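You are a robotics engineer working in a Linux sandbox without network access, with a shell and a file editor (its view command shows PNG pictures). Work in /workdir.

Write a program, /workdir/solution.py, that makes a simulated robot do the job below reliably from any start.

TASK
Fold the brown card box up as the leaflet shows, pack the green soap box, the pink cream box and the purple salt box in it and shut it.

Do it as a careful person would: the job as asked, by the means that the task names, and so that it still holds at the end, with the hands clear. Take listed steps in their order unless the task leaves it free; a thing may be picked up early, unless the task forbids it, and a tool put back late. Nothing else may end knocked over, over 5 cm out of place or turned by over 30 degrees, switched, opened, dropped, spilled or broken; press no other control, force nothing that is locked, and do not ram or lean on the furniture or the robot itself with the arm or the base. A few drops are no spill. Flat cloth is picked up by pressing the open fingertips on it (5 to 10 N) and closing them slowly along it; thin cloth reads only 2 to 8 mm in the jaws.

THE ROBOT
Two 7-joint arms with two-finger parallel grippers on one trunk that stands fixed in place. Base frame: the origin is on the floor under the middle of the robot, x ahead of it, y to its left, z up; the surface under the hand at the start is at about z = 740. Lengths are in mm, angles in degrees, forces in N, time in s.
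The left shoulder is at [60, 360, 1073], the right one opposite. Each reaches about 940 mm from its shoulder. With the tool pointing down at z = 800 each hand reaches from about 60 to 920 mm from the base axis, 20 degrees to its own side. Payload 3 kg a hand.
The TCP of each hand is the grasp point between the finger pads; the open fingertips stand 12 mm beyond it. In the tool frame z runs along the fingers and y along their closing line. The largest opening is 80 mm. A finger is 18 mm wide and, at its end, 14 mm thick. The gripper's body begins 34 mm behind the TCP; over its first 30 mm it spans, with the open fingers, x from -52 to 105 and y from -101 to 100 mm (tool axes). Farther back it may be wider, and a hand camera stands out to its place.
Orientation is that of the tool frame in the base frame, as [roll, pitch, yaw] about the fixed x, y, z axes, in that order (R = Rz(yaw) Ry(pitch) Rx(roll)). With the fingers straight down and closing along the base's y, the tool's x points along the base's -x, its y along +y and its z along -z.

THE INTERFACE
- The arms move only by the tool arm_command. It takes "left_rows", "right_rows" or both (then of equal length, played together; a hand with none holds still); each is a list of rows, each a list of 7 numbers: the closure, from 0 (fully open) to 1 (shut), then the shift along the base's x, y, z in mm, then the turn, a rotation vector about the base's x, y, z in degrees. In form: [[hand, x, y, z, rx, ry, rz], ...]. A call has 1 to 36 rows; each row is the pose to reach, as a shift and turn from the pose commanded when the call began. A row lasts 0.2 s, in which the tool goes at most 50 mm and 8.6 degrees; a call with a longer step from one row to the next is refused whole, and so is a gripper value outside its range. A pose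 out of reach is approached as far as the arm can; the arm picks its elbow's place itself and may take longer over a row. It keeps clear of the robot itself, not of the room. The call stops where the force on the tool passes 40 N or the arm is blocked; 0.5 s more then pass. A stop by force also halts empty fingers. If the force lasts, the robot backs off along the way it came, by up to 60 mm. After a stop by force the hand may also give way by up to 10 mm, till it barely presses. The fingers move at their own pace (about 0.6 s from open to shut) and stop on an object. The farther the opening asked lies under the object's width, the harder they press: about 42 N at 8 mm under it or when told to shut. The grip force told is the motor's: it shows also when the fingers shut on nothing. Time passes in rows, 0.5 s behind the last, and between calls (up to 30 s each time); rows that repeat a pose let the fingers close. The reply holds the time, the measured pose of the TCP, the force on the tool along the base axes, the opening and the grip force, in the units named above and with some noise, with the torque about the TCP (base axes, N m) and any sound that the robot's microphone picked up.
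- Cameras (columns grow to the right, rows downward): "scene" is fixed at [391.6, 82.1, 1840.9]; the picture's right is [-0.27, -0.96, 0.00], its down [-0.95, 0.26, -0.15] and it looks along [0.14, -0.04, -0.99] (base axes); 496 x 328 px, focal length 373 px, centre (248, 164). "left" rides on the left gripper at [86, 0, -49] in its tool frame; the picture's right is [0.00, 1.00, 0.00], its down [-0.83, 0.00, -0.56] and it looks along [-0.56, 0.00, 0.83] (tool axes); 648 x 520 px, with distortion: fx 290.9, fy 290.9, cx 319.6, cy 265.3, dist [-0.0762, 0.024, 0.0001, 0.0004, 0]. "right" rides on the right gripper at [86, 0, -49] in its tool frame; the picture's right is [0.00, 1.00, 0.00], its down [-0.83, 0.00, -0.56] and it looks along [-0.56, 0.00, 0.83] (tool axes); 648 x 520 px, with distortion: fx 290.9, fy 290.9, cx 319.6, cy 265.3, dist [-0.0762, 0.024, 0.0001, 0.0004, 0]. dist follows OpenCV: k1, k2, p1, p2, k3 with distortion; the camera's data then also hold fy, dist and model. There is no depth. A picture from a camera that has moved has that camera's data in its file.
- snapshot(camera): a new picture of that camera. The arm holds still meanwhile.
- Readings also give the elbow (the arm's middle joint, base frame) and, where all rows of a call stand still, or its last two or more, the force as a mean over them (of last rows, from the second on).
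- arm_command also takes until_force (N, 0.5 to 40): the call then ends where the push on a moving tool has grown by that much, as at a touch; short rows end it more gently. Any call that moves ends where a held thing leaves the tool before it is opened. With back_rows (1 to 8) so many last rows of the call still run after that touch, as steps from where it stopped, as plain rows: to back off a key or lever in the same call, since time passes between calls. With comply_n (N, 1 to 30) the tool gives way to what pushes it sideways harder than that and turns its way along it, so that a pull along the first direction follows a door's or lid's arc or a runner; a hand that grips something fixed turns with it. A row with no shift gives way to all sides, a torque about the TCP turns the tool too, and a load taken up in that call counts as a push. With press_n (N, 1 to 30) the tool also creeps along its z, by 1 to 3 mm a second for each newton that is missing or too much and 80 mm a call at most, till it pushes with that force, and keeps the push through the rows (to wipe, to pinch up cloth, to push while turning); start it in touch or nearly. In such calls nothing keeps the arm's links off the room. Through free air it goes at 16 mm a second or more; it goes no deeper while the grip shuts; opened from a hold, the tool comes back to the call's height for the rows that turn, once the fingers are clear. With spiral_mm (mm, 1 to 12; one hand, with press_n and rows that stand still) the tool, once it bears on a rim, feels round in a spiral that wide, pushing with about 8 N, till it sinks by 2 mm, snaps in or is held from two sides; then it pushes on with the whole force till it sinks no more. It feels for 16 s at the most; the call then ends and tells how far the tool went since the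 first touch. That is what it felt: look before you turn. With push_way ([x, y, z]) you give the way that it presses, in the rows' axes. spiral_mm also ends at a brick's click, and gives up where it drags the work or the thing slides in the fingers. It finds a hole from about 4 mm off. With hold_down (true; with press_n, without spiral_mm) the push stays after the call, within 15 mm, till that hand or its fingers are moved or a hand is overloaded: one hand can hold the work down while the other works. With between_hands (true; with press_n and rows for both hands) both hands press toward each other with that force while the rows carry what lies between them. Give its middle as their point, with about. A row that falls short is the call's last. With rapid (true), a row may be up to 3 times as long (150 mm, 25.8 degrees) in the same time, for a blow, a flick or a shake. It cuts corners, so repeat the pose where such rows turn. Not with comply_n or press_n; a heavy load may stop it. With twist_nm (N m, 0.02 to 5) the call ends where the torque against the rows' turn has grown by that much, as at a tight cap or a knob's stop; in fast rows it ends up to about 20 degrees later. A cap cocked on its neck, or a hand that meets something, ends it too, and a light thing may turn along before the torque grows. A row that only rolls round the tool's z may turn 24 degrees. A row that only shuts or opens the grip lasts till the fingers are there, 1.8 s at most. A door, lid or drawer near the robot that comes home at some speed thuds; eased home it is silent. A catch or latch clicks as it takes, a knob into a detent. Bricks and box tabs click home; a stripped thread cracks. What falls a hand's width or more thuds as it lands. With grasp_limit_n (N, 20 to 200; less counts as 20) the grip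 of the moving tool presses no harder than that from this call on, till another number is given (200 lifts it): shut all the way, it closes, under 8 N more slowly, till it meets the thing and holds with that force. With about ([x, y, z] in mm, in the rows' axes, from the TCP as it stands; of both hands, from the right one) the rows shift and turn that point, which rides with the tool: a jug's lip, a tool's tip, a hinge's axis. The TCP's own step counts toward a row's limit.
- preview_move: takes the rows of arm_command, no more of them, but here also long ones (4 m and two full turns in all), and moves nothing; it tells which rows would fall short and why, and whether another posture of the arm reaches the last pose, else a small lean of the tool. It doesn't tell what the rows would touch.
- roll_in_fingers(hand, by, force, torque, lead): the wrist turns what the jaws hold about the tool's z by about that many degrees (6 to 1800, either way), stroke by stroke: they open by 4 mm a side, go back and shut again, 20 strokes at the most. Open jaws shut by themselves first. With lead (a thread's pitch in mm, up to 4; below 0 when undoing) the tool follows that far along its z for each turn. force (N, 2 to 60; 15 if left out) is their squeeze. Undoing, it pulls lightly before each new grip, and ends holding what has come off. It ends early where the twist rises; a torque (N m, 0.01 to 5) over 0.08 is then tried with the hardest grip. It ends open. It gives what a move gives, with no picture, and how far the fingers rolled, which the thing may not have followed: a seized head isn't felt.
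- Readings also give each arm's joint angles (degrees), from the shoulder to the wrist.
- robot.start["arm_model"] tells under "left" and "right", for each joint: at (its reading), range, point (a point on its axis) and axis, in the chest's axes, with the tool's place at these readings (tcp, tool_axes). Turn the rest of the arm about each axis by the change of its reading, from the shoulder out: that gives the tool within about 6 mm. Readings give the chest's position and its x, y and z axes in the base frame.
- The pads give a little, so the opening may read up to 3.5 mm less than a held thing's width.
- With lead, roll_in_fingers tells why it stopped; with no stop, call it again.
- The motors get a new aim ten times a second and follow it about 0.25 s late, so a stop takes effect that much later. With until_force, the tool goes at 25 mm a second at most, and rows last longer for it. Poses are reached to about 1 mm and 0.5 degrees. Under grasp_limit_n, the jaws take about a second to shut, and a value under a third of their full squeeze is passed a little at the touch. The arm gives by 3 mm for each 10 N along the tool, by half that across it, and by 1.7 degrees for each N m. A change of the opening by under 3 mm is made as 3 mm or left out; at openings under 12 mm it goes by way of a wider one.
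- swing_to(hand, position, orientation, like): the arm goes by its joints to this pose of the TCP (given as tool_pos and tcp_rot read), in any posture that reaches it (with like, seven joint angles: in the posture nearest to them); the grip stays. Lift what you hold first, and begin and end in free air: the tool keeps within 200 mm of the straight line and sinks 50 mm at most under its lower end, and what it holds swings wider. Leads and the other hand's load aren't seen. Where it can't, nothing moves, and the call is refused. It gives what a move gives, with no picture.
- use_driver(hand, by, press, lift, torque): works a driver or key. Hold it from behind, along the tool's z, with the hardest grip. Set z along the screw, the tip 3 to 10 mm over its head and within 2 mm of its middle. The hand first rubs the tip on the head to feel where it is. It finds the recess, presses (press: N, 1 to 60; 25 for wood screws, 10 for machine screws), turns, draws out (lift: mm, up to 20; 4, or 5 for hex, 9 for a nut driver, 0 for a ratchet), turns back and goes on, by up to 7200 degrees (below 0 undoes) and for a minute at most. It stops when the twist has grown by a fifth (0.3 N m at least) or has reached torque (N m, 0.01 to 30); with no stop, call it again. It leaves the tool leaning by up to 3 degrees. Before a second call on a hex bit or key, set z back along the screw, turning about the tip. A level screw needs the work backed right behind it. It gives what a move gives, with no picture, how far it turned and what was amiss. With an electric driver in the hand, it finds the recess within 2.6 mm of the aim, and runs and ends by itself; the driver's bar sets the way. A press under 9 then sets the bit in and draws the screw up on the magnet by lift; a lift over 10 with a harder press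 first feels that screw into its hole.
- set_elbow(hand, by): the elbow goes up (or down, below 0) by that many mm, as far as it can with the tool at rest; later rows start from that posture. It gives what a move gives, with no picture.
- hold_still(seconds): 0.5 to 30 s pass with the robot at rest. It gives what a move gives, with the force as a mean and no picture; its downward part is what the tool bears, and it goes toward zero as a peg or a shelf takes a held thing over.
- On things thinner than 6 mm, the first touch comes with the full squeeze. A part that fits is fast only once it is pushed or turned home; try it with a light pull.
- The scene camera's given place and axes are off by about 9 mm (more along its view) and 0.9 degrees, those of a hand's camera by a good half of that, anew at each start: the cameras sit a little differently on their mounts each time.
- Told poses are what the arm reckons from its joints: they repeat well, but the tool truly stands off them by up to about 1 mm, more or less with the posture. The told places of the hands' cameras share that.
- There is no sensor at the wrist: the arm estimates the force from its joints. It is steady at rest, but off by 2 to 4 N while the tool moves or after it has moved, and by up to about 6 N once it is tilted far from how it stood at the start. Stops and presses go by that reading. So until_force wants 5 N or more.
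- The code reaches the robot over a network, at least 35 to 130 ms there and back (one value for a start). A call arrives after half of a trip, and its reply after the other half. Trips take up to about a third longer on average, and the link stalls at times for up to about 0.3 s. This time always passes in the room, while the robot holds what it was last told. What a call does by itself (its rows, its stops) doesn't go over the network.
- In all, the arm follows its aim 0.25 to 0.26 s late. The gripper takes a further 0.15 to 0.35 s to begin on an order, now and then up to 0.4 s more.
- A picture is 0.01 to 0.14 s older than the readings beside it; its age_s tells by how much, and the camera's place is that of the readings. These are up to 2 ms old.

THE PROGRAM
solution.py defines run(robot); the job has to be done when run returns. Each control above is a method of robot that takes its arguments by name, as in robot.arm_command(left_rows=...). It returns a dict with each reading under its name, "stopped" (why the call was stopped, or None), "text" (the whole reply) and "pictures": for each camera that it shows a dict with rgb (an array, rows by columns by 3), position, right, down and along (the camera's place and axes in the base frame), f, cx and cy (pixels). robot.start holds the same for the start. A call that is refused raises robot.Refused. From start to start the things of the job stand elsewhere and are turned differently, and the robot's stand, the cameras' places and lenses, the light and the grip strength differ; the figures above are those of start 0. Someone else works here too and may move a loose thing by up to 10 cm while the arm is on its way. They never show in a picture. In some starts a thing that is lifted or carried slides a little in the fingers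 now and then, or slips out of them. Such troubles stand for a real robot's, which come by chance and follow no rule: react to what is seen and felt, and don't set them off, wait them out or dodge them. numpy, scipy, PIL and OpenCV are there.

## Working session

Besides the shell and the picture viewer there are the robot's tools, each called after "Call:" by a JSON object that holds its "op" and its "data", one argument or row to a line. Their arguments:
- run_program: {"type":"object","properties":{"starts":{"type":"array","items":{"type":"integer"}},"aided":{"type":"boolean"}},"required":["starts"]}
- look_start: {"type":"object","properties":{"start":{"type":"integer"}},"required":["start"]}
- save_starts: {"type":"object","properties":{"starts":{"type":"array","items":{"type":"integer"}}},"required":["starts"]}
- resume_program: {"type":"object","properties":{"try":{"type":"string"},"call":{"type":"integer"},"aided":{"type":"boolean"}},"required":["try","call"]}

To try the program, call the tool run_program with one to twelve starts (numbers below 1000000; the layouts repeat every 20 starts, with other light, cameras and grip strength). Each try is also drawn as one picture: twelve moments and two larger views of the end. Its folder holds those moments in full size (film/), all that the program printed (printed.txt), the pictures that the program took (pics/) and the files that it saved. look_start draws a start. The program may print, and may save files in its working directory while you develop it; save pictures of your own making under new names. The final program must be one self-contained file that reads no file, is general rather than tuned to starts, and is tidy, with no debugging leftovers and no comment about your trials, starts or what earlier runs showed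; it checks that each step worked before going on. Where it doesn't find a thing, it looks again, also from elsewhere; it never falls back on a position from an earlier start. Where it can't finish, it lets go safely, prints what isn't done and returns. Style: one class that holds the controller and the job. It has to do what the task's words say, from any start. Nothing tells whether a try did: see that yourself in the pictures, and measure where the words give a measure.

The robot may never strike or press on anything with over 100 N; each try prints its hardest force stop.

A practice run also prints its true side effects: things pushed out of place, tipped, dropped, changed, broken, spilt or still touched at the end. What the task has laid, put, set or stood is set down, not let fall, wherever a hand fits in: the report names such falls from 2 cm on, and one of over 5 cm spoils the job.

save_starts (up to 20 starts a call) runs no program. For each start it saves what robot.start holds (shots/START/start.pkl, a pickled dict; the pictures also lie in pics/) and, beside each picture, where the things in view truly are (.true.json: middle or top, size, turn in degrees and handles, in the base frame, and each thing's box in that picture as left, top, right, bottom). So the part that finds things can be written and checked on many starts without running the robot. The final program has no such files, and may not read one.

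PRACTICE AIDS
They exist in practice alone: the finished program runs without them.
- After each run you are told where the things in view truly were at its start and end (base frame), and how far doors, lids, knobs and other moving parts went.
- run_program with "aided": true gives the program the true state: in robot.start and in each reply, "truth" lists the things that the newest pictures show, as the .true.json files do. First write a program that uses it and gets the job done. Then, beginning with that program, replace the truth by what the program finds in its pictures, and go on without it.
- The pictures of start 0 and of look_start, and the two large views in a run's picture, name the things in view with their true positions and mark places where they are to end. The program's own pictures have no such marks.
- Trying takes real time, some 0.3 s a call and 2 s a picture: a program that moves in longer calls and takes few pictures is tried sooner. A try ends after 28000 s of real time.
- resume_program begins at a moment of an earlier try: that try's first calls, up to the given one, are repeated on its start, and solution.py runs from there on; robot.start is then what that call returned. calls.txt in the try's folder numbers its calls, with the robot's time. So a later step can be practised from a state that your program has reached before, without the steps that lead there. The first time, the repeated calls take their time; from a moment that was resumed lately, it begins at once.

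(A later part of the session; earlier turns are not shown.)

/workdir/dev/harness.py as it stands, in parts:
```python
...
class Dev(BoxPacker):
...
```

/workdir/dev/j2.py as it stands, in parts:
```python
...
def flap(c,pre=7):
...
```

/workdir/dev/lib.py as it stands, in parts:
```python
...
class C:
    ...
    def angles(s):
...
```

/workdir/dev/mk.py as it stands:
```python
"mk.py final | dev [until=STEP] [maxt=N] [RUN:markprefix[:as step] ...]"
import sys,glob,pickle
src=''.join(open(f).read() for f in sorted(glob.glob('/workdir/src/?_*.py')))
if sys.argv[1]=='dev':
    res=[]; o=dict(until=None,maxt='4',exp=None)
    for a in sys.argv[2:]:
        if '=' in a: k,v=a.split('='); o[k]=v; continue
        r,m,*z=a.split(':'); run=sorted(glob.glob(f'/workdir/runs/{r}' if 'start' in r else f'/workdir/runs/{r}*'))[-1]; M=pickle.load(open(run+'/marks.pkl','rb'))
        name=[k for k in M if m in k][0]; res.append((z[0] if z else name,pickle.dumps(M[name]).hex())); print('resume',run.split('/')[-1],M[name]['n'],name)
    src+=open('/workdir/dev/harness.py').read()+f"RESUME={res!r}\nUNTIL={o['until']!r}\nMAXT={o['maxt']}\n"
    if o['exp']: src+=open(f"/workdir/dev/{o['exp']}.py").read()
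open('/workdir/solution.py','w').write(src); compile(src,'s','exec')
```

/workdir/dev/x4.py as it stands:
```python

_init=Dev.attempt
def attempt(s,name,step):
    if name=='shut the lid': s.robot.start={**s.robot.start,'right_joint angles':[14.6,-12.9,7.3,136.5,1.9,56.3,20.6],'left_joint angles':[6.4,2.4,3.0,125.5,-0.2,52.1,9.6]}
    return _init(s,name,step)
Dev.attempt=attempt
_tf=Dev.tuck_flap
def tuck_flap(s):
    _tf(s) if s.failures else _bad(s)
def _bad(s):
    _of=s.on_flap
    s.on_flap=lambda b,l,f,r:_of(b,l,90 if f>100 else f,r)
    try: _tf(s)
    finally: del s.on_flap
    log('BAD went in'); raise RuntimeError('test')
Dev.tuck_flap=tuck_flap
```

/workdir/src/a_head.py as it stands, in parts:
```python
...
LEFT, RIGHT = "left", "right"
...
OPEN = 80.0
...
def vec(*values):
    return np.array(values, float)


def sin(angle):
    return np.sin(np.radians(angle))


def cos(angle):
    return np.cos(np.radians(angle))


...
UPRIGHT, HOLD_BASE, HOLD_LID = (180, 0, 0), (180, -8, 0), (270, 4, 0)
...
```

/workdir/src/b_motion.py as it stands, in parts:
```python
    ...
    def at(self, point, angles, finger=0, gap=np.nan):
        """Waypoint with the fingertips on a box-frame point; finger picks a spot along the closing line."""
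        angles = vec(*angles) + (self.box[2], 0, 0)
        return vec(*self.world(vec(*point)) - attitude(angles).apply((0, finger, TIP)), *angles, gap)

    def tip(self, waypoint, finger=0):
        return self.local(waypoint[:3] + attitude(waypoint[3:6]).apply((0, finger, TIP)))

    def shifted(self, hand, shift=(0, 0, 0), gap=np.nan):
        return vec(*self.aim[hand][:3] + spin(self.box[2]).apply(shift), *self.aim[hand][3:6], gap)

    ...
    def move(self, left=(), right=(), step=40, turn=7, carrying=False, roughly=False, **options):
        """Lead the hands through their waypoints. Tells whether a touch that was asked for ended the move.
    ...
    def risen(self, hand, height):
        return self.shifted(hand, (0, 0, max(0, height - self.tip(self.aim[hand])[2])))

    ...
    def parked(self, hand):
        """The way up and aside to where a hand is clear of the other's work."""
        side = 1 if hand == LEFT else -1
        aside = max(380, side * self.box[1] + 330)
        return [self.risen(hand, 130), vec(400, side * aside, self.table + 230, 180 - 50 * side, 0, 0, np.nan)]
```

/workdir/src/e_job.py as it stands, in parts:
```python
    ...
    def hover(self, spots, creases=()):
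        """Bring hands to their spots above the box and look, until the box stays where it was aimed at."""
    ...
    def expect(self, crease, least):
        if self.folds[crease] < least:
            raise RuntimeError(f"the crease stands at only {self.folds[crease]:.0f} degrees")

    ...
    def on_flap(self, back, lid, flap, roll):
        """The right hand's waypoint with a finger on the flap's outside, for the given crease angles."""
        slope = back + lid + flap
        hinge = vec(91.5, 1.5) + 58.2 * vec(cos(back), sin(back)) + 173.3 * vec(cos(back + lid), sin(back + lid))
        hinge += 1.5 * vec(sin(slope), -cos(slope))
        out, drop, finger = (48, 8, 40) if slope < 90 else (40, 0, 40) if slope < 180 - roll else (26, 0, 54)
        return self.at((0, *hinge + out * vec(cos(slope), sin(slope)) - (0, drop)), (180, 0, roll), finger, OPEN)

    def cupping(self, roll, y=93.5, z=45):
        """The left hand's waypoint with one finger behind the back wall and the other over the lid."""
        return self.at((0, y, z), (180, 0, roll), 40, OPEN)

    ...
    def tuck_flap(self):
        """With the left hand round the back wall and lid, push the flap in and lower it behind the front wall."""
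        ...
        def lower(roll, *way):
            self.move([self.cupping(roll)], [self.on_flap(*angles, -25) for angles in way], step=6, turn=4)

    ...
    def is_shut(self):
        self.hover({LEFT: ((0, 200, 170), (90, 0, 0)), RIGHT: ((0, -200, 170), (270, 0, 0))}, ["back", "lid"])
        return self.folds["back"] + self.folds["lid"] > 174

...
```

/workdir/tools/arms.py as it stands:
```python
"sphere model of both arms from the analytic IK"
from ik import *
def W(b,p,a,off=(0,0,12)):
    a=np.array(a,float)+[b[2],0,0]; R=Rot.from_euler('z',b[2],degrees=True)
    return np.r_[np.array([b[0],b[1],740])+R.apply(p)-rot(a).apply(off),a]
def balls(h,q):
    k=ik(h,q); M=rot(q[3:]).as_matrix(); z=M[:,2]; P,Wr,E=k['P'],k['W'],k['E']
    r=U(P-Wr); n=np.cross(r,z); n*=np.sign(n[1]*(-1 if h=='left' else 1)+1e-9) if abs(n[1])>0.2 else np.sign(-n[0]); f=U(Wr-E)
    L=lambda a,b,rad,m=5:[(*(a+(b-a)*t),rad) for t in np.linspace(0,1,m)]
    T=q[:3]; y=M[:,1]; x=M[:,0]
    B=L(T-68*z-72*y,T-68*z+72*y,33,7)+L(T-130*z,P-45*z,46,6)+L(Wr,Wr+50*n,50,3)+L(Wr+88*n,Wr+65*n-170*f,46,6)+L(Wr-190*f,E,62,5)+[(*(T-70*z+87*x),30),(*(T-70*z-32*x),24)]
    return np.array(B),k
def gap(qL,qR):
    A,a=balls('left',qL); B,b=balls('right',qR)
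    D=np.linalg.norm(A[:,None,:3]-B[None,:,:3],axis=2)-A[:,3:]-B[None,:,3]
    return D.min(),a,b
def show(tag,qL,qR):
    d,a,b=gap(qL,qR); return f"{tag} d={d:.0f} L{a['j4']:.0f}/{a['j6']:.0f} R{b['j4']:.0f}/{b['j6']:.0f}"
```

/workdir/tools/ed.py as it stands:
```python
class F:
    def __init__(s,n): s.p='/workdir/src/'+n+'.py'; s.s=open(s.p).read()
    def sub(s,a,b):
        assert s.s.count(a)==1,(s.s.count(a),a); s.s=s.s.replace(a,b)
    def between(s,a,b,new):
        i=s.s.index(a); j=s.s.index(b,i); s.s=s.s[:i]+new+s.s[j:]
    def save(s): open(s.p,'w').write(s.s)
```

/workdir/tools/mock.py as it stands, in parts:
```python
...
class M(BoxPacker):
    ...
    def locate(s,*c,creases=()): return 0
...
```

```bash
cd /workdir/tools; cat > /tmp/e.py <<'EOF'
from ed import F
f=F('e_job')
f.sub("""        way = [(0, 0, 56, 0), (0, 0, 66, 0), (3, 10, 66, 0), (12, 18, 64, 0), (25, 28, 62, 0), (38, 38, 61, 0),
               (50, 47, 60, 0), (62, 55, 60, -10), (74, 62, 60, -20)]
        way = [angles for angles in way if back + lid < 10 or angles[0] + angles[1] > back + lid]
""","""        if back + lid < 15:
            way = [(0, 0, 56, 0), (0, 0, 66, 0), (3, 10, 66, 0), (12, 18, 64, 0), (25, 28, 62, 0), (38, 38, 61, 0),
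                   (50, 47, 60, 0), (62, 55, 60, -10), (74, 62, 60, -20)]
        else:  # a lid that stands up is drawn along by the friction of the finger that bends its flap
            way = np.linspace((back, lid, 88, 0), (80, 54, 88, -20), 5)
""")
f.save()
EOF
python /tmp/e.py 2>&1 || PYTHONPATH=. python /tmp/e.py; cd ..; python dev/mk.py dev exp=x4 maxt=3 "056_start79:shut"; cd tools; python mock.py 0 2>&1 | tail -3
```

```text
Traceback (most recent call last):
  File "/tmp/e.py", line 1, in <module>
    from ed import F
ModuleNotFoundError: No module named 'ed'
resume 056_start79 311 shut the lid
The box is folded, packed and shut.
045_start0 476 259
raise first side -4/341/692/128 | fold far front ear 7/443/677/125 | fold far back ear -34/431/603/129
```

Call:
{"op": "resume_program", "data": {
  "try": "056_start79",
  "call": 311,
  "aided": true
}}

```text
start 79: the program ran to its end; ended at 616 s after 63 calls; force stops 0; side effects: none; picture: runs/060_start79/film.png
truly, at the start (base frame, mm): brown card box middle [452.0, 136.0, 741.0], turned -2.0 degrees; green soap box middle [511.0, -344.0, 751.0], turned 150.0 degrees; brown card box inside top [453.0, 138.0, 743.0], turned -2.0 degrees; pink cream box middle [416.0, -308.0, 751.0], turned 109.0 degrees; purple salt box middle [530.0, -171.0, 751.0], turned -20.0 degrees; brown card box right side middle [568.0, 131.0, 741.0], turned to -0.0 degrees (shut 90.0, open 0.0); brown card box right back ear middle [573.0, 249.0, 741.0], turned to 0.0 degrees (shut 90.0, open 0.0); brown card box back wall middle [458.0, 257.0, 741.0], turned to -0.0 degrees (shut 90.0, open 0.0); leaflet middle [791.0, 249.0, 873.0], turned -110.0 degrees; brown card box right front ear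 middle [563.0, 14.0, 741.0], turned to -0.0 degrees (shut 90.0, open 0.0); brown card box front wall middle [447.0, 15.0, 741.0], turned to -0.0 degrees (shut 90.0, open 0.0); brown card box right lid wing middle [567.0, 371.0, 741.0], turned to 0.0 degrees (shut 90.0, open 0.0); brown card box left side middle [337.0, 141.0, 741.0], turned to -0.0 degrees (shut 90.0, open 0.0); brown card box wall top middle [446.0, -17.0, 741.0], turned to -0.0 degrees (shut 90.0, open 0.0); brown card box lid middle [462.0, 372.0, 741.0], turned to 0.0 degrees (shut 90.0, open 0.0); brown card box left back ear middle [342.0, 258.0, 741.0], turned to 0.0 degrees (shut 90.0, open 0.0)
truly, at the end (base frame, mm): brown card box middle [437.0, -105.0, 741.0], turned 6.0 degrees; green soap box middle [402.0, -87.0, 754.0], turned 97.0 degrees; brown card box inside top [436.0, -103.0, 743.0], turned 6.0 degrees; pink cream box middle [449.0, -146.0, 754.0], turned 6.0 degrees; purple salt box middle [469.0, -79.0, 754.0], turned 6.0 degrees; brown card box wall top middle [446.0, -193.0, 800.0], turned to 87.7 degrees (shut 90.0, open 0.0); brown card box front wall middle [447.0, -196.0, 771.0], turned to 89.5 degrees (shut 90.0, open 0.0); brown card box inner wall middle [446.0, -189.0, 771.0], turned to 91.6 degrees (shut 90.0, open 0.0); brown card box left front ear middle [389.0, -199.0, 771.0], turned to 89.6 degrees (shut 90.0, open 0.0); brown card box lid middle [423.0, 21.0, 871.0], turned to 45.8 degrees (shut 90.0, open 0.0); brown card box lid flap middle [426.0, -5.0, 968.0], turned to 59.8 degrees (shut 90.0, open 0.0); brown card box right lid wing middle [503.0, 7.0, 873.0], turned to 98.7 degrees (shut 90.0, open 0.0); brown card box left lid wing middle [348.0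, -10.0, 873.0], turned to 99.7 degrees (shut 90.0, open 0.0); brown card box right side middle [523.0, -96.0, 771.0], turned to 90.0 degrees (shut 90.0, open 0.0); brown card box left side middle [351.0, -114.0, 771.0], turned to 89.9 degrees (shut 90.0, open 0.0); brown card box back wall middle [424.0, 6.0, 763.0], turned to 47.1 degrees (shut 90.0, open 0.0)
truly, parts that move: brown card box right side turns from 90 (shut) to 0 (open) degrees: -0 at the start, -0 to 90 on the way, 90 at the end; brown card box right back ear turns from 90 (shut) to 0 (open) degrees: 0 at the start, 0 to 91 on the way, 91 at the end; brown card box back wall turns from 90 (shut) to 0 (open) degrees: -0 at the start, -0.1 to 90.2 on the way, 47.1 at the end; brown card box right front ear turns from 90 (shut) to 0 (open) degrees: -0 at the start, -0 to -0 on the way, -0 at the end; brown card box front wall turns from 90 (shut) to 0 (open) degrees: -0 at the start, -0 to 89.5 on the way, 89.5 at the end; brown card box right lid wing turns from 90 (shut) to 0 (open) degrees: 0 at the start, 0 to 98.9 on the way, 98.7 at the end; brown card box left side turns from 90 (shut) to 0 (open) degrees: -0 at the start, -0 to 89.9 on the way, 89.9 at the end; brown card box wall top turns from 90 (shut) to 0 (open) degrees: -0 at the start, -0 to 87.7 on the way, 87.7 at the end
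Trouble trying to shut the lid: test.
Trouble trying to shut the lid: the crease stands at only 51 degrees.
Trouble trying to shut the lid: the crease stands at only 50 degrees.
Trouble trying to shut the lid: the crease stands at only 50 degrees.
dev stop
```

```bash
cd /workdir; sed -n '/^341/,/^347/p' runs/060_start79/log.txt | cut -c1-210; sed -n '34,36p' runs/060_start79/calls.txt | cut -c1-300; ls runs/060_start79/pics runs/060_start79/film | head -40; cat tools/sheet.py
```

```text
341 [550] locate:479 snap right pink@449,-146,754,6,0 top=88 front=90
   LOCATE moved 21.2 438.0,-102.2,6.5 err 1.3,2.6,0.4 back 51/49 lid 45/47 0.4s
342 [553] shut_lid:1146 L 16.4,484.0,217.6 F-1,-1,0 g79.6 
343 [557] swing_lid:1106 R 0.6,42.3,241.7 F-1,3,0 g79.6 
344 [562] swing_lid:1112 R 0.5,-125.5,107.1 F-3,2,3 g79.6 flap=60 
345 [564] shut_lid:1150 L 0.4,239.7,169.8 F-2,-2,1 g79.6 
346 [564] locate:479 snap left
   LOCATE moved 1.6 436.9,-101.4,6.1 err 0.3,3.6,0.0 back 51/47 lid 44/46 0.2s
   TROUBLE the crease stands at only 51 degrees
347 [565] lift_off:628 L -0.5,238.6,194.5 F-1,-2,-2 g79.6 
34 49.1 s arm_command
35 51.2 s arm_command
36 51.3 s snapshot
runs/060_start79/film:
00_489s.png
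01_489s.png
02_519s.png
03_519s.png
04_546s.png
05_546s.png
06_576s.png
07_576s.png
08_607s.png
09_607s.png
10_616s.png
11_616s.png

runs/060_start79/pics:
356_left.json
356_left.png
366_right.json
366_right.png
372_left.json
372_left.png
387_left.json
387_left.png
388_right.json
388_right.png
393_left.json
393_left.png
400_left.json
400_left.png
401_right.json
401_right.png
407_left.json
407_left.png
414_left.json
414_left.png
415_right.json
415_right.png
421_left.json
421_left.png
422_left.json
import sys,glob
from PIL import Image, ImageDraw
# sheet.py run cols scale names...
run=sorted(glob.glob(f'/workdir/runs/{sys.argv[1]}*'))[-1]; cols=int(sys.argv[2]); sc=float(sys.argv[3])
names=sys.argv[4:] or [p.split('/')[-1][:-4] for p in sorted(glob.glob(run+'/pics/*.png')) if '/000_' not in p]
fs=[]
for n in names: fs+=sorted(glob.glob(f'{run}/pics/{n}*.png')) if '/' not in n else sorted(glob.glob(f'{run}/{n}*.png'))
w,h=int(648*sc),int(520*sc); rows=(len(fs)+cols-1)//cols
o=Image.new('RGB',(w*cols,h*rows))
for i,f in enumerate(fs):
    im=Image.open(f).convert('RGB')
    if 'left' in f or 'right' in f: im=im.rotate(180)
    k=min(w/im.width,h/im.height); im=im.resize((int(im.width*k),int(im.height*k)),Image.LANCZOS)
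    ImageDraw.Draw(im).text((4,4),f.split('/')[-1][:-4],fill=(255,255,0)); o.paste(im,(w*(i%cols),h*(i//cols)))
o.save('/workdir/view/a.png')
```

```bash
cd /workdir; cp dev/x4.py dev/x5.py; cat >> dev/x5.py <<'EOF'
_sw=Dev.swing_lid
def swing_lid(s):
    if not s.failures: return _sw(s)
    _go=s.go
    def go(hand,*way,**o):
        for w in way: _go(hand,w,**o)
    s.go=go
    try: _sw(s)
    finally: del s.go
Dev.swing_lid=swing_lid
EOF
python dev/mk.py dev exp=x5 maxt=1 "056_start79:shut"
```

```text
resume 056_start79 311 shut the lid
```

Call:
{"op": "resume_program", "data": {
  "try": "056_start79",
  "call": 311,
  "aided": true
}}

```text
start 79: the program ran to its end; ended at 568 s after 44 calls; force stops 0; side effects: none; picture: runs/061_start79/film.png
truly, at the start (base frame, mm): brown card box middle [452.0, 136.0, 741.0], turned -2.0 degrees; green soap box middle [511.0, -344.0, 751.0], turned 150.0 degrees; brown card box inside top [453.0, 138.0, 743.0], turned -2.0 degrees; pink cream box middle [416.0, -308.0, 751.0], turned 109.0 degrees; purple salt box middle [530.0, -171.0, 751.0], turned -20.0 degrees; brown card box right side middle [568.0, 131.0, 741.0], turned to -0.0 degrees (shut 90.0, open 0.0); brown card box right back ear middle [573.0, 249.0, 741.0], turned to 0.0 degrees (shut 90.0, open 0.0); brown card box back wall middle [458.0, 257.0, 741.0], turned to -0.0 degrees (shut 90.0, open 0.0); leaflet middle [791.0, 249.0, 873.0], turned -110.0 degrees; brown card box right front ear middle [563.0, 14.0, 741.0], turned to -0.0 degrees (shut 90.0, open 0.0); brown card box front wall middle [447.0, 15.0, 741.0], turned to -0.0 degrees (shut 90.0, open 0.0); brown card box right lid wing middle [567.0,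 371.0, 741.0], turned to 0.0 degrees (shut 90.0, open 0.0); brown card box left side middle [337.0, 141.0, 741.0], turned to -0.0 degrees (shut 90.0, open 0.0); brown card box wall top middle [446.0, -17.0, 741.0], turned to -0.0 degrees (shut 90.0, open 0.0); brown card box lid middle [462.0, 372.0, 741.0], turned to 0.0 degrees (shut 90.0, open 0.0); brown card box left back ear middle [342.0, 258.0, 741.0], turned to 0.0 degrees (shut 90.0, open 0.0)
truly, at the end (base frame, mm): brown card box middle [437.0, -105.0, 741.0], turned 6.0 degrees; green soap box middle [404.0, -88.0, 754.0], turned 96.0 degrees; brown card box inside top [437.0, -103.0, 743.0], turned 6.0 degrees; pink cream box middle [450.0, -146.0, 754.0], turned 6.0 degrees; purple salt box middle [470.0, -80.0, 754.0], turned 6.0 degrees; brown card box wall top middle [446.0, -193.0, 800.0], turned to 87.7 degrees (shut 90.0, open 0.0); brown card box front wall middle [447.0, -196.0, 771.0], turned to 89.5 degrees (shut 90.0, open 0.0); brown card box inner wall middle [446.0, -189.0, 771.0], turned to 91.6 degrees (shut 90.0, open 0.0); brown card box left front ear middle [390.0, -199.0, 771.0], turned to 89.6 degrees (shut 90.0, open 0.0); brown card box lid middle [424.0, 22.0, 870.0], turned to 45.7 degrees (shut 90.0, open 0.0); brown card box lid flap middle [427.0, -4.0, 968.0], turned to 59.8 degrees (shut 90.0, open 0.0); brown card box right lid wing middle [504.0, 7.0, 873.0], turned to 98.7 degrees (shut 90.0, open 0.0); brown card box left lid wing middle [349.0, -9.0, 873.0], turned to 99.7 degrees (shut 90.0, open 0.0); brown card box right side middle [523.0, -96.0, 771.0], turned to 90.0 degrees (shut 90.0, open 0.0); brown card box left side middle [351.0, -114.0, 771.0],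 turned to 89.9 degrees (shut 90.0, open 0.0); brown card box back wall middle [426.0, 6.0, 763.0], turned to 47.0 degrees (shut 90.0, open 0.0)
truly, parts that move: brown card box right side turns from 90 (shut) to 0 (open) degrees: -0 at the start, -0 to 90 on the way, 90 at the end; brown card box right back ear turns from 90 (shut) to 0 (open) degrees: 0 at the start, 0 to 90 on the way, 89.5 at the end; brown card box back wall turns from 90 (shut) to 0 (open) degrees: -0 at the start, -0.1 to 90.4 on the way, 47 at the end; brown card box right front ear turns from 90 (shut) to 0 (open) degrees: -0 at the start, -0 to -0 on the way, -0 at the end; brown card box front wall turns from 90 (shut) to 0 (open) degrees: -0 at the start, -0 to 89.5 on the way, 89.5 at the end; brown card box right lid wing turns from 90 (shut) to 0 (open) degrees: 0 at the start, 0 to 98.9 on the way, 98.7 at the end; brown card box left side turns from 90 (shut) to 0 (open) degrees: -0 at the start, -0 to 89.9 on the way, 89.9 at the end; brown card box wall top turns from 90 (shut) to 0 (open) degrees: -0 at the start, -0 to 87.7 on the way, 87.7 at the end
Trouble trying to shut the lid: test.
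Trouble trying to shut the lid: the crease stands at only 50 degrees.
dev stop
```

```bash
cd /workdir; sed -n '/^341/,$p' runs/061_start79/log.txt | cut -c1-210
```

```text
341 [550] locate:479 snap right pink@450,-146,754,6,0 top=88 front=90
   LOCATE moved 21.5 438.8,-101.9,6.2 err 1.9,2.9,0.2 back 51/48 lid 47/47 0.3s
342 [553] shut_lid:1146 L 13.2,482.8,216.9 F-1,-1,-1 g79.6 
343 [554] swing_lid:1106 R -0.6,-221.1,311.4 F-1,2,3 g79.6 
344 [558] swing_lid:1106 R -0.2,39.6,310.7 F-1,3,1 g79.6 
345 [558] swing_lid:1106 R 0.3,39.8,241.2 F-0,0,3 g79.6 
346 [560] swing_lid:1112 R 0.6,24.6,218.0 F-2,-0,3 g79.6 flap=74 lid=57 back=43 
347 [561] swing_lid:1112 R 0.3,-7.2,207.3 F-1,1,-0 g79.6 lid=59 back=49 
348 [562] swing_lid:1112 R -0.2,-38.1,192.0 F-2,2,3 g79.6 flap=71 lid=62 back=56 
349 [563] swing_lid:1112 R -0.8,-65.3,171.9 F-2,3,2 g79.6 flap=60 lid=46 back=47 
350 [564] swing_lid:1112 R 0.4,-89.5,149.1 F-1,1,2 g79.6 
351 [566] swing_lid:1112 R 0.2,-125.6,107.5 F-1,2,3 g79.6 
352 [568] shut_lid:1150 L 0.1,239.7,169.3 F-2,-0,-1 g79.6 
353 [568] locate:479 snap left
   LOCATE moved 1.6 437.7,-100.7,5.9 err 1.0,4.2,-0.1 back 50/47 lid 44/46 0.2s
   TROUBLE the crease stands at only 50 degrees
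354 [568] run:1325 snap left
355 [568] run:1325 snap right inner=92 feN=90
END sN=90 sF=90 feN=90 beN=88 beF=90 front=90 top=88 inner=92 back=47 lid=46 wN=100 wF=99 flap=60
```

```bash
cd /workdir; sed -i 's/np.linspace((back, lid, 88, 0), (80, 54, 88, -20), 5)/np.linspace((back, lid, 120, 0), (76, 56, 105, -20), 5)/' src/e_job.py; python dev/mk.py dev exp=x5 maxt=1 "056_start79:shut"
```

```text
resume 056_start79 311 shut the lid
```

Call:
{"op": "resume_program", "data": {
  "try": "056_start79",
  "call": 311,
  "aided": true
}}

```text
start 79: the program ran to its end; ended at 562 s after 42 calls; force stops 0; side effects: none; picture: runs/062_start79/film.png
truly, at the start (base frame, mm): brown card box middle [452.0, 136.0, 741.0], turned -2.0 degrees; green soap box middle [511.0, -344.0, 751.0], turned 150.0 degrees; brown card box inside top [453.0, 138.0, 743.0], turned -2.0 degrees; pink cream box middle [416.0, -308.0, 751.0], turned 109.0 degrees; purple salt box middle [530.0, -171.0, 751.0], turned -20.0 degrees; brown card box right side middle [568.0, 131.0, 741.0], turned to -0.0 degrees (shut 90.0, open 0.0); brown card box right back ear middle [573.0, 249.0, 741.0], turned to 0.0 degrees (shut 90.0, open 0.0); brown card box back wall middle [458.0, 257.0, 741.0], turned to -0.0 degrees (shut 90.0, open 0.0); leaflet middle [791.0, 249.0, 873.0], turned -110.0 degrees; brown card box right front ear middle [563.0, 14.0, 741.0], turned to -0.0 degrees (shut 90.0, open 0.0); brown card box front wall middle [447.0, 15.0, 741.0], turned to -0.0 degrees (shut 90.0, open 0.0); brown card box right lid wing middle [567.0, 371.0, 741.0], turned to 0.0 degrees (shut 90.0, open 0.0); brown card box left side middle [337.0, 141.0, 741.0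], turned to -0.0 degrees (shut 90.0, open 0.0); brown card box wall top middle [446.0, -17.0, 741.0], turned to -0.0 degrees (shut 90.0, open 0.0); brown card box lid middle [462.0, 372.0, 741.0], turned to 0.0 degrees (shut 90.0, open 0.0); brown card box left back ear middle [342.0, 258.0, 741.0], turned to 0.0 degrees (shut 90.0, open 0.0)
truly, at the end (base frame, mm): brown card box middle [435.0, -105.0, 741.0], turned 7.0 degrees; green soap box middle [402.0, -87.0, 754.0], turned 97.0 degrees; brown card box inside top [435.0, -103.0, 743.0], turned 7.0 degrees; pink cream box middle [449.0, -147.0, 754.0], turned 8.0 degrees; purple salt box middle [468.0, -78.0, 754.0], turned 6.0 degrees; brown card box wall top middle [446.0, -193.0, 800.0], turned to 87.1 degrees (shut 90.0, open 0.0); brown card box front wall middle [446.0, -196.0, 771.0], turned to 89.5 degrees (shut 90.0, open 0.0); brown card box inner wall middle [446.0, -189.0, 771.0], turned to 92.2 degrees (shut 90.0, open 0.0); brown card box left front ear middle [389.0, -199.0, 771.0], turned to 89.6 degrees (shut 90.0, open 0.0); brown card box lid middle [420.0, 23.0, 870.0], turned to 45.4 degrees (shut 90.0, open 0.0); brown card box lid flap middle [423.0, -1.0, 968.0], turned to 60.5 degrees (shut 90.0, open 0.0); brown card box right lid wing middle [501.0, 10.0, 873.0], turned to 98.6 degrees (shut 90.0, open 0.0); brown card box left lid wing middle [345.0, -9.0, 873.0], turned to 99.6 degrees (shut 90.0, open 0.0); brown card box right side middle [521.0, -94.0, 771.0], turned to 90.0 degrees (shut 90.0, open 0.0); brown card box left side middle [350.0, -115.0, 771.0], turned to 89.9 degrees (shut 90.0, open 0.0); brown card box back wall middle [422.0, 6.0, 763.0], turned to 46.5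 degrees (shut 90.0, open 0.0)
truly, parts that move: brown card box right side turns from 90 (shut) to 0 (open) degrees: -0 at the start, -0 to 90 on the way, 90 at the end; brown card box right back ear turns from 90 (shut) to 0 (open) degrees: 0 at the start, 0 to 105.6 on the way, 91.1 at the end; brown card box back wall turns from 90 (shut) to 0 (open) degrees: -0 at the start, -0.1 to 90.4 on the way, 46.5 at the end; brown card box right front ear turns from 90 (shut) to 0 (open) degrees: -0 at the start, -0 to -0 on the way, -0 at the end; brown card box front wall turns from 90 (shut) to 0 (open) degrees: -0 at the start, -0 to 89.5 on the way, 89.5 at the end; brown card box right lid wing turns from 90 (shut) to 0 (open) degrees: 0 at the start, 0 to 98.9 on the way, 98.6 at the end; brown card box left side turns from 90 (shut) to 0 (open) degrees: -0 at the start, -0 to 89.9 on the way, 89.9 at the end; brown card box wall top turns from 90 (shut) to 0 (open) degrees: -0 at the start, -0 to 87.1 on the way, 87.1 at the end
Trouble trying to shut the lid: test.
Trouble trying to shut the lid: the crease stands at only 51 degrees.
dev stop
```

```bash
cd /workdir; sed -n '/^341/,$p' runs/062_start79/log.txt | cut -c1-210
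```

```text
341 [547] swing_lid:1106 R -1.8,-222.2,311.0 F-1,1,3 g79.6 
342 [550] swing_lid:1106 R -0.1,40.0,311.3 F-0,1,2 g79.6 
343 [551] swing_lid:1106 R -0.8,40.2,241.4 F-2,0,2 g79.6 
344 [553] swing_lid:1112 R -0.0,29.3,204.6 F-0,1,5 g79.6 flap=82 lid=67 back=33 
345 [554] swing_lid:1112 R -0.4,1.0,196.3 F1,1,4 g79.6 flap=78 lid=70 back=39 
346 [555] swing_lid:1112 R -0.1,-27.1,183.8 F-2,1,3 g79.6 beF=106 beN=104 back=46 
347 [556] swing_lid:1112 R -0.3,-53.1,167.3 F-0,2,3 g79.6 flap=61 lid=46 beF=93 beN=90 
348 [558] swing_lid:1112 R -0.2,-76.5,147.6 F-1,5,1 g79.6 beF=91 beN=88 
349 [559] swing_lid:1112 R 0.0,-125.3,107.8 F-1,1,2 g79.6 
350 [561] shut_lid:1150 L 0.1,240.2,169.1 F-1,-1,-0 g79.6 
351 [561] locate:479 snap left
   LOCATE moved 2.6 435.7,-100.1,6.7 err 0.9,4.6,-0.1 back 51/46 lid 43/45 0.2s
   TROUBLE the crease stands at only 51 degrees
352 [561] run:1325 snap left
353 [561] run:1325 snap right inner=92 feN=90
END sN=90 sF=90 feN=90 beN=88 beF=91 front=90 top=87 inner=92 back=46 lid=45 wN=100 wF=99 flap=60
```

```bash
cd /workdir/tools; cat > /tmp/e.py <<'EOF'
from ed import F
f=F('e_job')
f.between("    def swing_lid(self):","    def tuck_flap(self):",'''    def swing_lid(self):
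        """Draw the flat lid over the tray by its flap, and put the left hand round it."""
        start = 0, 0, self.folds["flap"], 0
        y, z = self.tip(self.on_flap(*start), 40)[1:] + (14 * sin(start[2]), 0)
        self.go(RIGHT, self.at((0, y, z + 70), UPRIGHT, 40, OPEN), self.at((0, y, z), UPRIGHT, 40))
        way = [(0, 0, 56, 0), (0, 0, 66, 0), (3, 10, 66, 0), (12, 18, 64, 0), (25, 28, 62, 0), (38, 38, 61, 0),
               (50, 47, 60, 0), (62, 55, 60, -10), (74, 62, 60, -20), (84, 67, 62, -25)]
        self.go(RIGHT, *[self.on_flap(*angles) for angles in way], step=12)
        self.folds.update(back=86, lid=61, flap=86)
        self.go(LEFT, self.at((0, 240, 170), (150, 0, 0), gap=OPEN))
        self.locate(LEFT, creases=["back", "lid"])
        self.expect("back", 70)
        self.go(LEFT, self.cupping(20, 230, 130), self.cupping(44, 130, 60), self.cupping(44, 110, 45), step=30)
        self.go(LEFT, self.cupping(42), step=6)

    def push_lid(self):
        """Push a lid that has sprung up over the tray from behind, and put a finger on its flap."""
        self.go(LEFT, self.cupping(20, 330, 130), self.cupping(44, 300, 45), step=30)
        for y in (230,200,180,160,140,120,105,93.5):
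            self.go(LEFT, self.cupping(44 if y>100 else 42, y), step=8)
        self.folds.update(back=86, lid=61, flap=60)
        self.locate(RIGHT, creases=["back", "lid"])
        self.expect("back", 60)
        self.go(RIGHT, self.at((0, -150, 170), (180, 0, -25), 54, OPEN), self.on_flap(86, 60, 20, -25), step=30)
        self.go(RIGHT, self.on_flap(86, 64, 72, -25), step=6)
        self.go(LEFT, self.cupping(42), step=6)

''')
f.sub('''        self.go(LEFT, self.cupping(20, 230, 130), self.cupping(44, 130, 60), self.cupping(44, 110, 45), step=30)
        self.go(LEFT, self.cupping(42), step=6)
        lower(38''','''        lower(38''')
f.between('''        self.go(LEFT, *self.parked(LEFT))
        if not self.failures:''','''        self.tuck_flap()''','''        if self.folds["lid"] > 15:
            self.push_lid()
        else:
            self.go(LEFT, *self.parked(LEFT))
            self.hover({RIGHT: ((0, 250, 170), (200, 0, 0), 0, OPEN)}, ["back"])
            self.swing_lid()
''')
f.save()
EOF
PYTHONPATH=. python /tmp/e.py; cd ..; sed -n '/def shut_lid/,/the job/p' src/e_job.py; python dev/mk.py dev exp=x4 maxt=1 "056_start79:shut"; cd tools; python mock.py 0 2>&1 | tail -3
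```

```text
    def shut_lid(self):
        """Swing the lid over by its flap, tuck the flap in and press the lid home."""
        self.let_go()
        if self.failures:
            self.go(RIGHT, self.risen(RIGHT, 290), self.at((0, -200, 290), (230, 0, 0)), roughly=True)
            self.folds["flap"] = 50
            if self.is_shut():
                return
        if self.folds["lid"] > 15:
            self.push_lid()
        else:
            self.go(LEFT, *self.parked(LEFT))
            self.hover({RIGHT: ((0, 250, 170), (200, 0, 0), 0, OPEN)}, ["back"])
            self.swing_lid()
        self.tuck_flap()
        self.go(RIGHT, self.shifted(RIGHT, (0, -25, 8)), step=6)
        self.go(RIGHT, self.shifted(RIGHT, (0, -60, 30)))
        self.go(LEFT, self.cupping(17), self.cupping(12), self.cupping(12, z=42), step=3, turn=2)
        self.wait(5)
        self.go(LEFT, self.cupping(12, 100, 50), self.cupping(12, 130, 130), step=8)
        self.folds.update(back=89, lid=92, flap=88)
        if not self.is_shut():
            raise RuntimeError("the lid has sprung open")

    # ------------------------------------------------------------------ the job
resume 056_start79 311 shut the lid
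The box is folded, packed and shut.
045_start0 476 259
raise first side -4/341/692/128 | fold far front ear 7/443/677/125 | fold far back ear -34/431/603/129
```

```bash
cd /workdir/tools; cat > /tmp/e.py <<'EOF'
from ed import F
f=F('e_job')
f.sub('''    def is_shut(self):
        self.hover({LEFT: ((0, 200, 170), (90, 0, 0)), RIGHT: ((0, -200, 170), (270, 0, 0))}, ["back", "lid"])''','''    def is_shut(self, height):
        self.move([self.risen(LEFT, height)], [self.risen(RIGHT, height)], roughly=True)
        self.hover({LEFT: ((0, 200, height), (90, 0, 0)), RIGHT: ((0, -200, height), (270, 0, 0))}, ["back", "lid"])''')
f.sub('''        if self.failures:
            self.go(RIGHT, self.risen(RIGHT, 290), self.at((0, -200, 290), (230, 0, 0)), roughly=True)
            self.folds["flap"] = 50
            if self.is_shut():
                return
''','''        if self.failures:
            self.folds["flap"] = 58
            if self.is_shut(270):
                return
''')
f.sub("if not self.is_shut():","if not self.is_shut(170):")
f.sub("self.go(LEFT, self.cupping(20, 330, 130), self.cupping(44, 300, 45), step=30)","self.go(LEFT, self.cupping(0, 380, 270), self.cupping(44, 380, 100), self.cupping(44, 300, 45), step=30)")
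f.save()
EOF
PYTHONPATH=. python /tmp/e.py; cd ..; python dev/mk.py dev exp=x4 maxt=1 "056_start79:shut"; cd tools; python mock.py 0 2>&1 | tail -3
```

```text
resume 056_start79 311 shut the lid
The box is folded, packed and shut.
045_start0 477 260
raise first side -4/341/692/128 | fold far front ear 7/443/677/125 | fold far back ear -34/431/603/129
```

Call:
{"op": "resume_program", "data": {
  "try": "056_start79",
  "call": 311,
  "aided": true
}}

```text
start 79: the program ran to its end; ended at 578 s after 48 calls; force stops 1, the hardest at 45 N; side effects: post box roll is still touched; post box lid is still touched; picture: runs/063_start79/film.png
truly, at the start (base frame, mm): brown card box middle [452.0, 136.0, 741.0], turned -2.0 degrees; green soap box middle [511.0, -344.0, 751.0], turned 150.0 degrees; brown card box inside top [453.0, 138.0, 743.0], turned -2.0 degrees; pink cream box middle [416.0, -308.0, 751.0], turned 109.0 degrees; purple salt box middle [530.0, -171.0, 751.0], turned -20.0 degrees; brown card box right side middle [568.0, 131.0, 741.0], turned to -0.0 degrees (shut 90.0, open 0.0); brown card box right back ear middle [573.0, 249.0, 741.0], turned to 0.0 degrees (shut 90.0, open 0.0); brown card box back wall middle [458.0, 257.0, 741.0], turned to -0.0 degrees (shut 90.0, open 0.0); leaflet middle [791.0, 249.0, 873.0], turned -110.0 degrees; brown card box right front ear middle [563.0, 14.0, 741.0], turned to -0.0 degrees (shut 90.0, open 0.0); brown card box front wall middle [447.0, 15.0, 741.0], turned to -0.0 degrees (shut 90.0, open 0.0); brown card box right lid wing middle [567.0, 371.0, 741.0], turned to 0.0 degrees (shut 90.0, open 0.0); brown card box left side middle [337.0, 141.0, 741.0], turned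 to -0.0 degrees (shut 90.0, open 0.0); brown card box wall top middle [446.0, -17.0, 741.0], turned to -0.0 degrees (shut 90.0, open 0.0); brown card box lid middle [462.0, 372.0, 741.0], turned to 0.0 degrees (shut 90.0, open 0.0); brown card box left back ear middle [342.0, 258.0, 741.0], turned to 0.0 degrees (shut 90.0, open 0.0)
truly, at the end (base frame, mm): brown card box middle [451.0, -226.0, 741.0], turned 7.0 degrees; green soap box middle [416.0, -205.0, 754.0], turned 98.0 degrees; brown card box inside top [451.0, -224.0, 743.0], turned 7.0 degrees; pink cream box middle [464.0, -266.0, 754.0], turned 7.0 degrees; purple salt box middle [482.0, -196.0, 754.0], turned 8.0 degrees; brown card box wall top middle [462.0, -314.0, 800.0], turned to 87.8 degrees (shut 90.0, open 0.0); brown card box inner wall middle [461.0, -310.0, 771.0], turned to 91.5 degrees (shut 90.0, open 0.0); brown card box back wall middle [438.0, -118.0, 765.0], turned to 55.2 degrees (shut 90.0, open 0.0); brown card box front wall middle [462.0, -317.0, 771.0], turned to 89.6 degrees (shut 90.0, open 0.0); brown card box lid middle [440.0, -136.0, 869.0], turned to 58.0 degrees (shut 90.0, open 0.0); brown card box left front ear middle [405.0, -320.0, 771.0], turned to 89.6 degrees (shut 90.0, open 0.0); brown card box right back ear middle [498.0, -132.0, 770.0], turned to 91.1 degrees (shut 90.0, open 0.0); brown card box left back ear middle [384.0, -144.0, 771.0], turned to 88.1 degrees (shut 90.0, open 0.0); brown card box right side middle [537.0, -216.0, 771.0], turned to 90.0 degrees (shut 90.0, open 0.0); brown card box left side middle [365.0, -236.0, 771.0], turned to 89.9 degrees (shut 90.0, open 0.0); brown card box right lid wing middle [521.0, -148.0, 863.0], turned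 to 98.8 degrees (shut 90.0, open 0.0)
truly, parts that move: brown card box right side turns from 90 (shut) to 0 (open) degrees: -0 at the start, -0 to 90 on the way, 90 at the end; brown card box right back ear turns from 90 (shut) to 0 (open) degrees: 0 at the start, 0 to 91.6 on the way, 91.1 at the end; brown card box back wall turns from 90 (shut) to 0 (open) degrees: -0 at the start, -0.1 to 90.4 on the way, 55.2 at the end; brown card box right front ear turns from 90 (shut) to 0 (open) degrees: -0 at the start, -0 to -0 on the way, -0 at the end; brown card box front wall turns from 90 (shut) to 0 (open) degrees: -0 at the start, -0 to 90.4 on the way, 89.6 at the end; brown card box right lid wing turns from 90 (shut) to 0 (open) degrees: 0 at the start, 0 to 98.9 on the way, 98.8 at the end; brown card box left side turns from 90 (shut) to 0 (open) degrees: -0 at the start, -0 to 89.9 on the way, 89.9 at the end; brown card box wall top turns from 90 (shut) to 0 (open) degrees: -0 at the start, -0 to 87.8 on the way, 87.8 at the end
Trouble trying to shut the lid: test.
Trouble trying to shut the lid: a move was cut short (stopped in row 3 (right hand): the force on the tool passed its limit at 45 N (the readings are from after the stop); the commanded pose is now the measured one).
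dev stop
```

```bash
cd /workdir; sed -n '/TROUBLE test/,$p' runs/063_start79/log.txt | cut -c1-210
```

```text
   TROUBLE test
332 [534] lift_off:628 L 0.3,57.4,84.1 F-0,3,-2 g80.0 brown@438,-119,749,6,5 green@404,-97,764,96,5 purple@470,-88,764,7,5 
333 [536] lift_off:629 L -0.0,56.4,129.8 F-1,-2,0 g79.6 brown@437,-108,741,6,0 green@402,-87,754,97,0 purple@468,-79,754,8,0 flap=54 lid=82 back=87 
334 [537] lift_off:628 R -0.2,-133.5,73.0 F-0,2,3 g79.6 lid=74 flap=57 
335 [538] lift_off:629 R 0.1,-133.5,130.3 F0,1,2 g79.6 lid=58 back=83 
336 [540] untwist:228 R -77.2,-323.2,218.4 F-1,1,1 g79.6 
337 [545] untwist:230 
338 [546] is_shut:1147 L 0.9,57.2,269.4 F-1,-2,-2 g79.6 R -77.2,-323.7,269.9 F-1,0,2 g79.6 lid=46 back=48 
339 [550] hover:639 L 0.5,200.2,269.3 F-2,-2,-1 g79.6 R 0.4,-200.3,269.9 F-2,0,3 g79.6 
340 [550] locate:479 snap left
341 [550] locate:479 snap right pink@450,-148,754,7,0 top=88 front=90
   LOCATE moved 16.8 438.2,-106.2,6.7 err 1.6,1.5,0.3 back 50/48 lid 45/46 0.5s
342 [556] push_lid:1119 L 1.0,271.1,71.9 F-3,-1,-3 g79.6 
343 [558] push_lid:1121 L 0.1,201.6,72.2 F-3,-3,-2 g79.6 
344 [559] push_lid:1121 L 0.5,171.5,72.4 F-2,-2,-1 g79.6 
345 [560] push_lid:1121 L 0.4,151.0,72.5 F-2,-1,-2 g79.6 lid=50 back=53 
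346 [562] push_lid:1121 L -0.2,131.5,72.6 F-2,-2,-2 g79.6 back=61 lid=55 
347 [563] push_lid:1121 L 0.6,111.5,72.6 F-3,-3,-2 g79.6 brown@438,-118,741,6,0 green@403,-97,754,97,0 pink@451,-158,754,7,0 purple@469,-88,754,8,0 back=66 
348 [564] push_lid:1121 L 0.2,91.3,72.9 F-2,-2,-1 g79.6 brown@440,-137,741,6,0 green@405,-117,754,98,0 pink@453,-178,754,7,0 purple@471,-108,754,8,0 
349 [565] push_lid:1121 L 0.5,76.6,72.6 F-2,-1,-2 g79.6 brown@441,-152,741,6,0 green@407,-131,754,97,0 pink@454,-193,754,6,0 purple@473,-123,754,7,0 
350 [566] push_lid:1121 L 0.3,63.7,72.9 F-2,-0,2 g79.8 brown@443,-166,741,6,0 green@408,-145,754,97,0 pink@456,-207,754,6,0 purple@474,-137,754,7,0 
351 [566] locate:479 snap right
   LOCATE moved 33.6 442.6,-139.5,6.4 err 2.5,26.4,0.3 back 78/66 lid 47/55 0.3s
352 [570] push_lid:1125 R -0.5,-123.3,150.8 F-1,0,4 g79.6 green@408,-147,754,97,0 
353 [572] push_lid:1126 R 0.4,-123.3,107.4 F-3,2,2 g79.6 brown@443,-168,741,6,0 purple@474,-139,754,7,0 
354 [574] push_lid:1127 L 0.4,64.0,71.7 F-1,-0,-0 g79.6 brown@450,-219,741,7,0 green@415,-198,754,98,0 pink@463,-260,754,7,0 purple@481,-190,754,8,0 back=57 lid=53 
355 [576] lower:1135 L 0.3,63.1,70.1 F-3,3,1 g79.6 R -0.0,-129.8,87.3 F-2,1,2 g79.6 lid=57 
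356 [577] lower:1135 L 1.7,63.3,70.5 F-5,10,5 g78.8 R 1.1,-127.9,82.1 F-4,-14,21 g80.0 brown@451,-224,741,6,0 green@417,-203,754,98,0 pink@464,-264,754,7,0 purple@483,-194,754,8,0 back=54 lid=59 flap=55 
357 [578] lower:1135 L 1.5,64.8,70.5 F-2,-1,-1 g79.6 R 2.4,-130.1,82.2 F-2,-1,10 g79.4 brown@451,-226,741,7,0 green@416,-205,754,98,0 pink@464,-266,754,7,0 purple@482,-196,754,8,0 beF=92 flap=46 stopped in row 
   TROUBLE a move was cut short (stopped in row 3 (right hand): the force on the tool passed its limit at 45 N (the readings are from after the stop); the commanded pose is now the measured one)
358 [578] run:1336 snap left lid=58
359 [578] run:1336 snap right inner=92 back=55 feN=90
END sN=90 sF=90 feN=90 beN=88 beF=91 front=90 top=88 inner=92 back=55 lid=58 wN=100 wF=99 flap=47
```

```bash
cd /workdir/tools; cat > /tmp/e.py <<'EOF'
from ed import F
f=F('e_job')
f.between("    def on_flap(self","    def cupping(self",'''    @staticmethod
    def along_lid(back, lid, out):
        """The (y, z) of a point that far along the lid from its hinge, for the given crease angles."""
        return vec(91.5, 1.5) + 58.2 * vec(cos(back), sin(back)) + out * vec(cos(back + lid), sin(back + lid))

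    def on_flap(self, back, lid, flap, roll):
        """The right hand's waypoint with a finger on the flap's outside."""
        slope = back + lid + flap
        hinge = self.along_lid(back, lid, 173.3) + 1.5 * vec(sin(slope), -cos(slope))
        out, drop, finger = (48, 8, 40) if slope < 90 else (40, 0, 40) if slope < 180 - roll else (26, 0, 54)
        return self.at((0, *hinge + out * vec(cos(slope), sin(slope)) - (0, drop)), (180, 0, roll), finger, OPEN)

''')
f.between("    def push_lid(self):","    def tuck_flap(self):",'''    def push_lid(self):
        """Push a lid that has sprung up over the tray again, hold it with the left hand and go to its flap."""
        back, lid = self.folds["back"], self.folds["lid"]
        y, z = self.along_lid(back, lid, 150) + (25, 0)
        self.go(LEFT, self.cupping(0, 380, 270), self.cupping(20, 380, 130))
        self.go(RIGHT, self.at((0, y, z + 80), UPRIGHT, 40, OPEN), self.at((0, y, z), UPRIGHT, 40))
        way = np.linspace((back, lid, 148, 0), (88, 71, 162, -20), 6)
        for *angles, roll in way:
            self.go(RIGHT, self.at((0, *self.along_lid(*angles)), (180, 0, roll), 40), step=12)
        self.folds.update(back=84, lid=72)
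        self.go(LEFT, self.at((0, 240, 170), (150, 0, 0), gap=OPEN))
        self.locate(LEFT, creases=["back", "lid"])
        self.expect("back", 70)
        self.go(LEFT, self.cupping(20, 230, 130), self.cupping(34, 130, 70), self.cupping(32, 100, 50), step=30)
        self.go(LEFT, self.cupping(30), step=4)
        self.go(RIGHT, self.shifted(RIGHT, (0, -15, 25)), step=6)
        self.go(RIGHT, self.on_flap(88, 68, 20, -25), step=12)
        self.go(RIGHT, self.on_flap(88, 70, 75, -25), step=6)

''')
f.save()
EOF
PYTHONPATH=. python /tmp/e.py; cd ..; python dev/mk.py dev exp=x4 maxt=1 "056_start79:shut"; cd tools; python mock.py 0 2>&1 | tail -3
```

```text
resume 056_start79 311 shut the lid
The box is folded, packed and shut.
045_start0 477 260
raise first side -4/341/692/128 | fold far front ear 7/443/677/125 | fold far back ear -34/431/603/129
```

Call:
{"op": "resume_program", "data": {
  "try": "056_start79",
  "call": 311,
  "aided": true
}}

```text
start 79: the program ran to its end; ended at 568 s after 40 calls; force stops 1, the hardest at 46 N; side effects: post box lid is still touched; post box flap is still touched; picture: runs/064_start79/film.png
truly, at the start (base frame, mm): brown card box middle [452.0, 136.0, 741.0], turned -2.0 degrees; green soap box middle [511.0, -344.0, 751.0], turned 150.0 degrees; brown card box inside top [453.0, 138.0, 743.0], turned -2.0 degrees; pink cream box middle [416.0, -308.0, 751.0], turned 109.0 degrees; purple salt box middle [530.0, -171.0, 751.0], turned -20.0 degrees; brown card box right side middle [568.0, 131.0, 741.0], turned to -0.0 degrees (shut 90.0, open 0.0); brown card box right back ear middle [573.0, 249.0, 741.0], turned to 0.0 degrees (shut 90.0, open 0.0); brown card box back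 wall middle [458.0, 257.0, 741.0], turned to -0.0 degrees (shut 90.0, open 0.0); leaflet middle [791.0, 249.0, 873.0], turned -110.0 degrees; brown card box right front ear middle [563.0, 14.0, 741.0], turned to -0.0 degrees (shut 90.0, open 0.0); brown card box front wall middle [447.0, 15.0, 741.0], turned to -0.0 degrees (shut 90.0, open 0.0); brown card box right lid wing middle [567.0, 371.0, 741.0], turned to 0.0 degrees (shut 90.0, open 0.0); brown card box left side middle [337.0, 141.0, 741.0], turned to -0.0 degrees (shut 90.0, open 0.0); brown card box wall top middle [446.0, -17.0, 741.0], turned to -0.0 degrees (shut 90.0, open 0.0); brown card box lid middle [462.0, 372.0, 741.0], turned to 0.0 degrees (shut 90.0, open 0.0); brown card box left back ear middle [342.0, 258.0, 741.0], turned to 0.0 degrees (shut 90.0, open 0.0)
truly, at the end (base frame, mm): brown card box middle [450.0, -176.0, 741.0], turned 6.0 degrees; green soap box middle [416.0, -158.0, 754.0], turned 96.0 degrees; brown card box inside top [450.0, -175.0, 743.0], turned 6.0 degrees; pink cream box middle [462.0, -219.0, 754.0], turned 7.0 degrees; purple salt box middle [482.0, -151.0, 754.0], turned 6.0 degrees; brown card box lid flap middle [450.0, -180.0, 932.0], turned to 75.3 degrees (shut 90.0, open 0.0); brown card box lid middle [443.0, -110.0, 867.0], turned to 56.4 degrees (shut 90.0, open 0.0); brown card box right lid wing middle [521.0, -122.0, 858.0], turned to 103.6 degrees (shut 90.0, open 0.0); brown card box left lid wing middle [369.0, -138.0, 858.0], turned to 104.4 degrees (shut 90.0, open 0.0); brown card box wall top middle [459.0, -264.0, 800.0], turned to 86.9 degrees (shut 90.0, open 0.0); brown card box right side middle [535.0, -168.0, 771.0], turned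 to 91.3 degrees (shut 90.0, open 0.0); brown card box left side middle [364.0, -185.0, 771.0], turned to 91.3 degrees (shut 90.0, open 0.0); brown card box inner wall middle [458.0, -261.0, 771.0], turned to 92.4 degrees (shut 90.0, open 0.0); brown card box front wall middle [459.0, -268.0, 771.0], turned to 89.5 degrees (shut 90.0, open 0.0); brown card box right back ear middle [498.0, -88.0, 770.0], turned to 100.1 degrees (shut 90.0, open 0.0); brown card box left back ear middle [385.0, -99.0, 770.0], turned to 98.5 degrees (shut 90.0, open 0.0)
truly, parts that move: brown card box right side turns from 90 (shut) to 0 (open) degrees: -0 at the start, -0 to 91.4 on the way, 91.3 at the end; brown card box right back ear turns from 90 (shut) to 0 (open) degrees: 0 at the start, 0 to 100.1 on the way, 100.1 at the end; brown card box back wall turns from 90 (shut) to 0 (open) degrees: -0 at the start, -0.1 to 90.2 on the way, 65.3 at the end; brown card box right front ear turns from 90 (shut) to 0 (open) degrees: -0 at the start, -0 to -0 on the way, -0 at the end; brown card box front wall turns from 90 (shut) to 0 (open) degrees: -0 at the start, -0 to 89.5 on the way, 89.5 at the end; brown card box right lid wing turns from 90 (shut) to 0 (open) degrees: 0 at the start, 0 to 103.6 on the way, 103.6 at the end; brown card box left side turns from 90 (shut) to 0 (open) degrees: -0 at the start, -0 to 91.4 on the way, 91.3 at the end; brown card box wall top turns from 90 (shut) to 0 (open) degrees: -0 at the start, -0 to 87.1 on the way, 86.9 at the end
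Trouble trying to shut the lid: test.
Trouble trying to shut the lid: a move was cut short (stopped in row 2 (right hand): the force on the tool passed its limit at 46 N (the readings are from after the stop); the commanded pose is now the measured one).
dev stop
```

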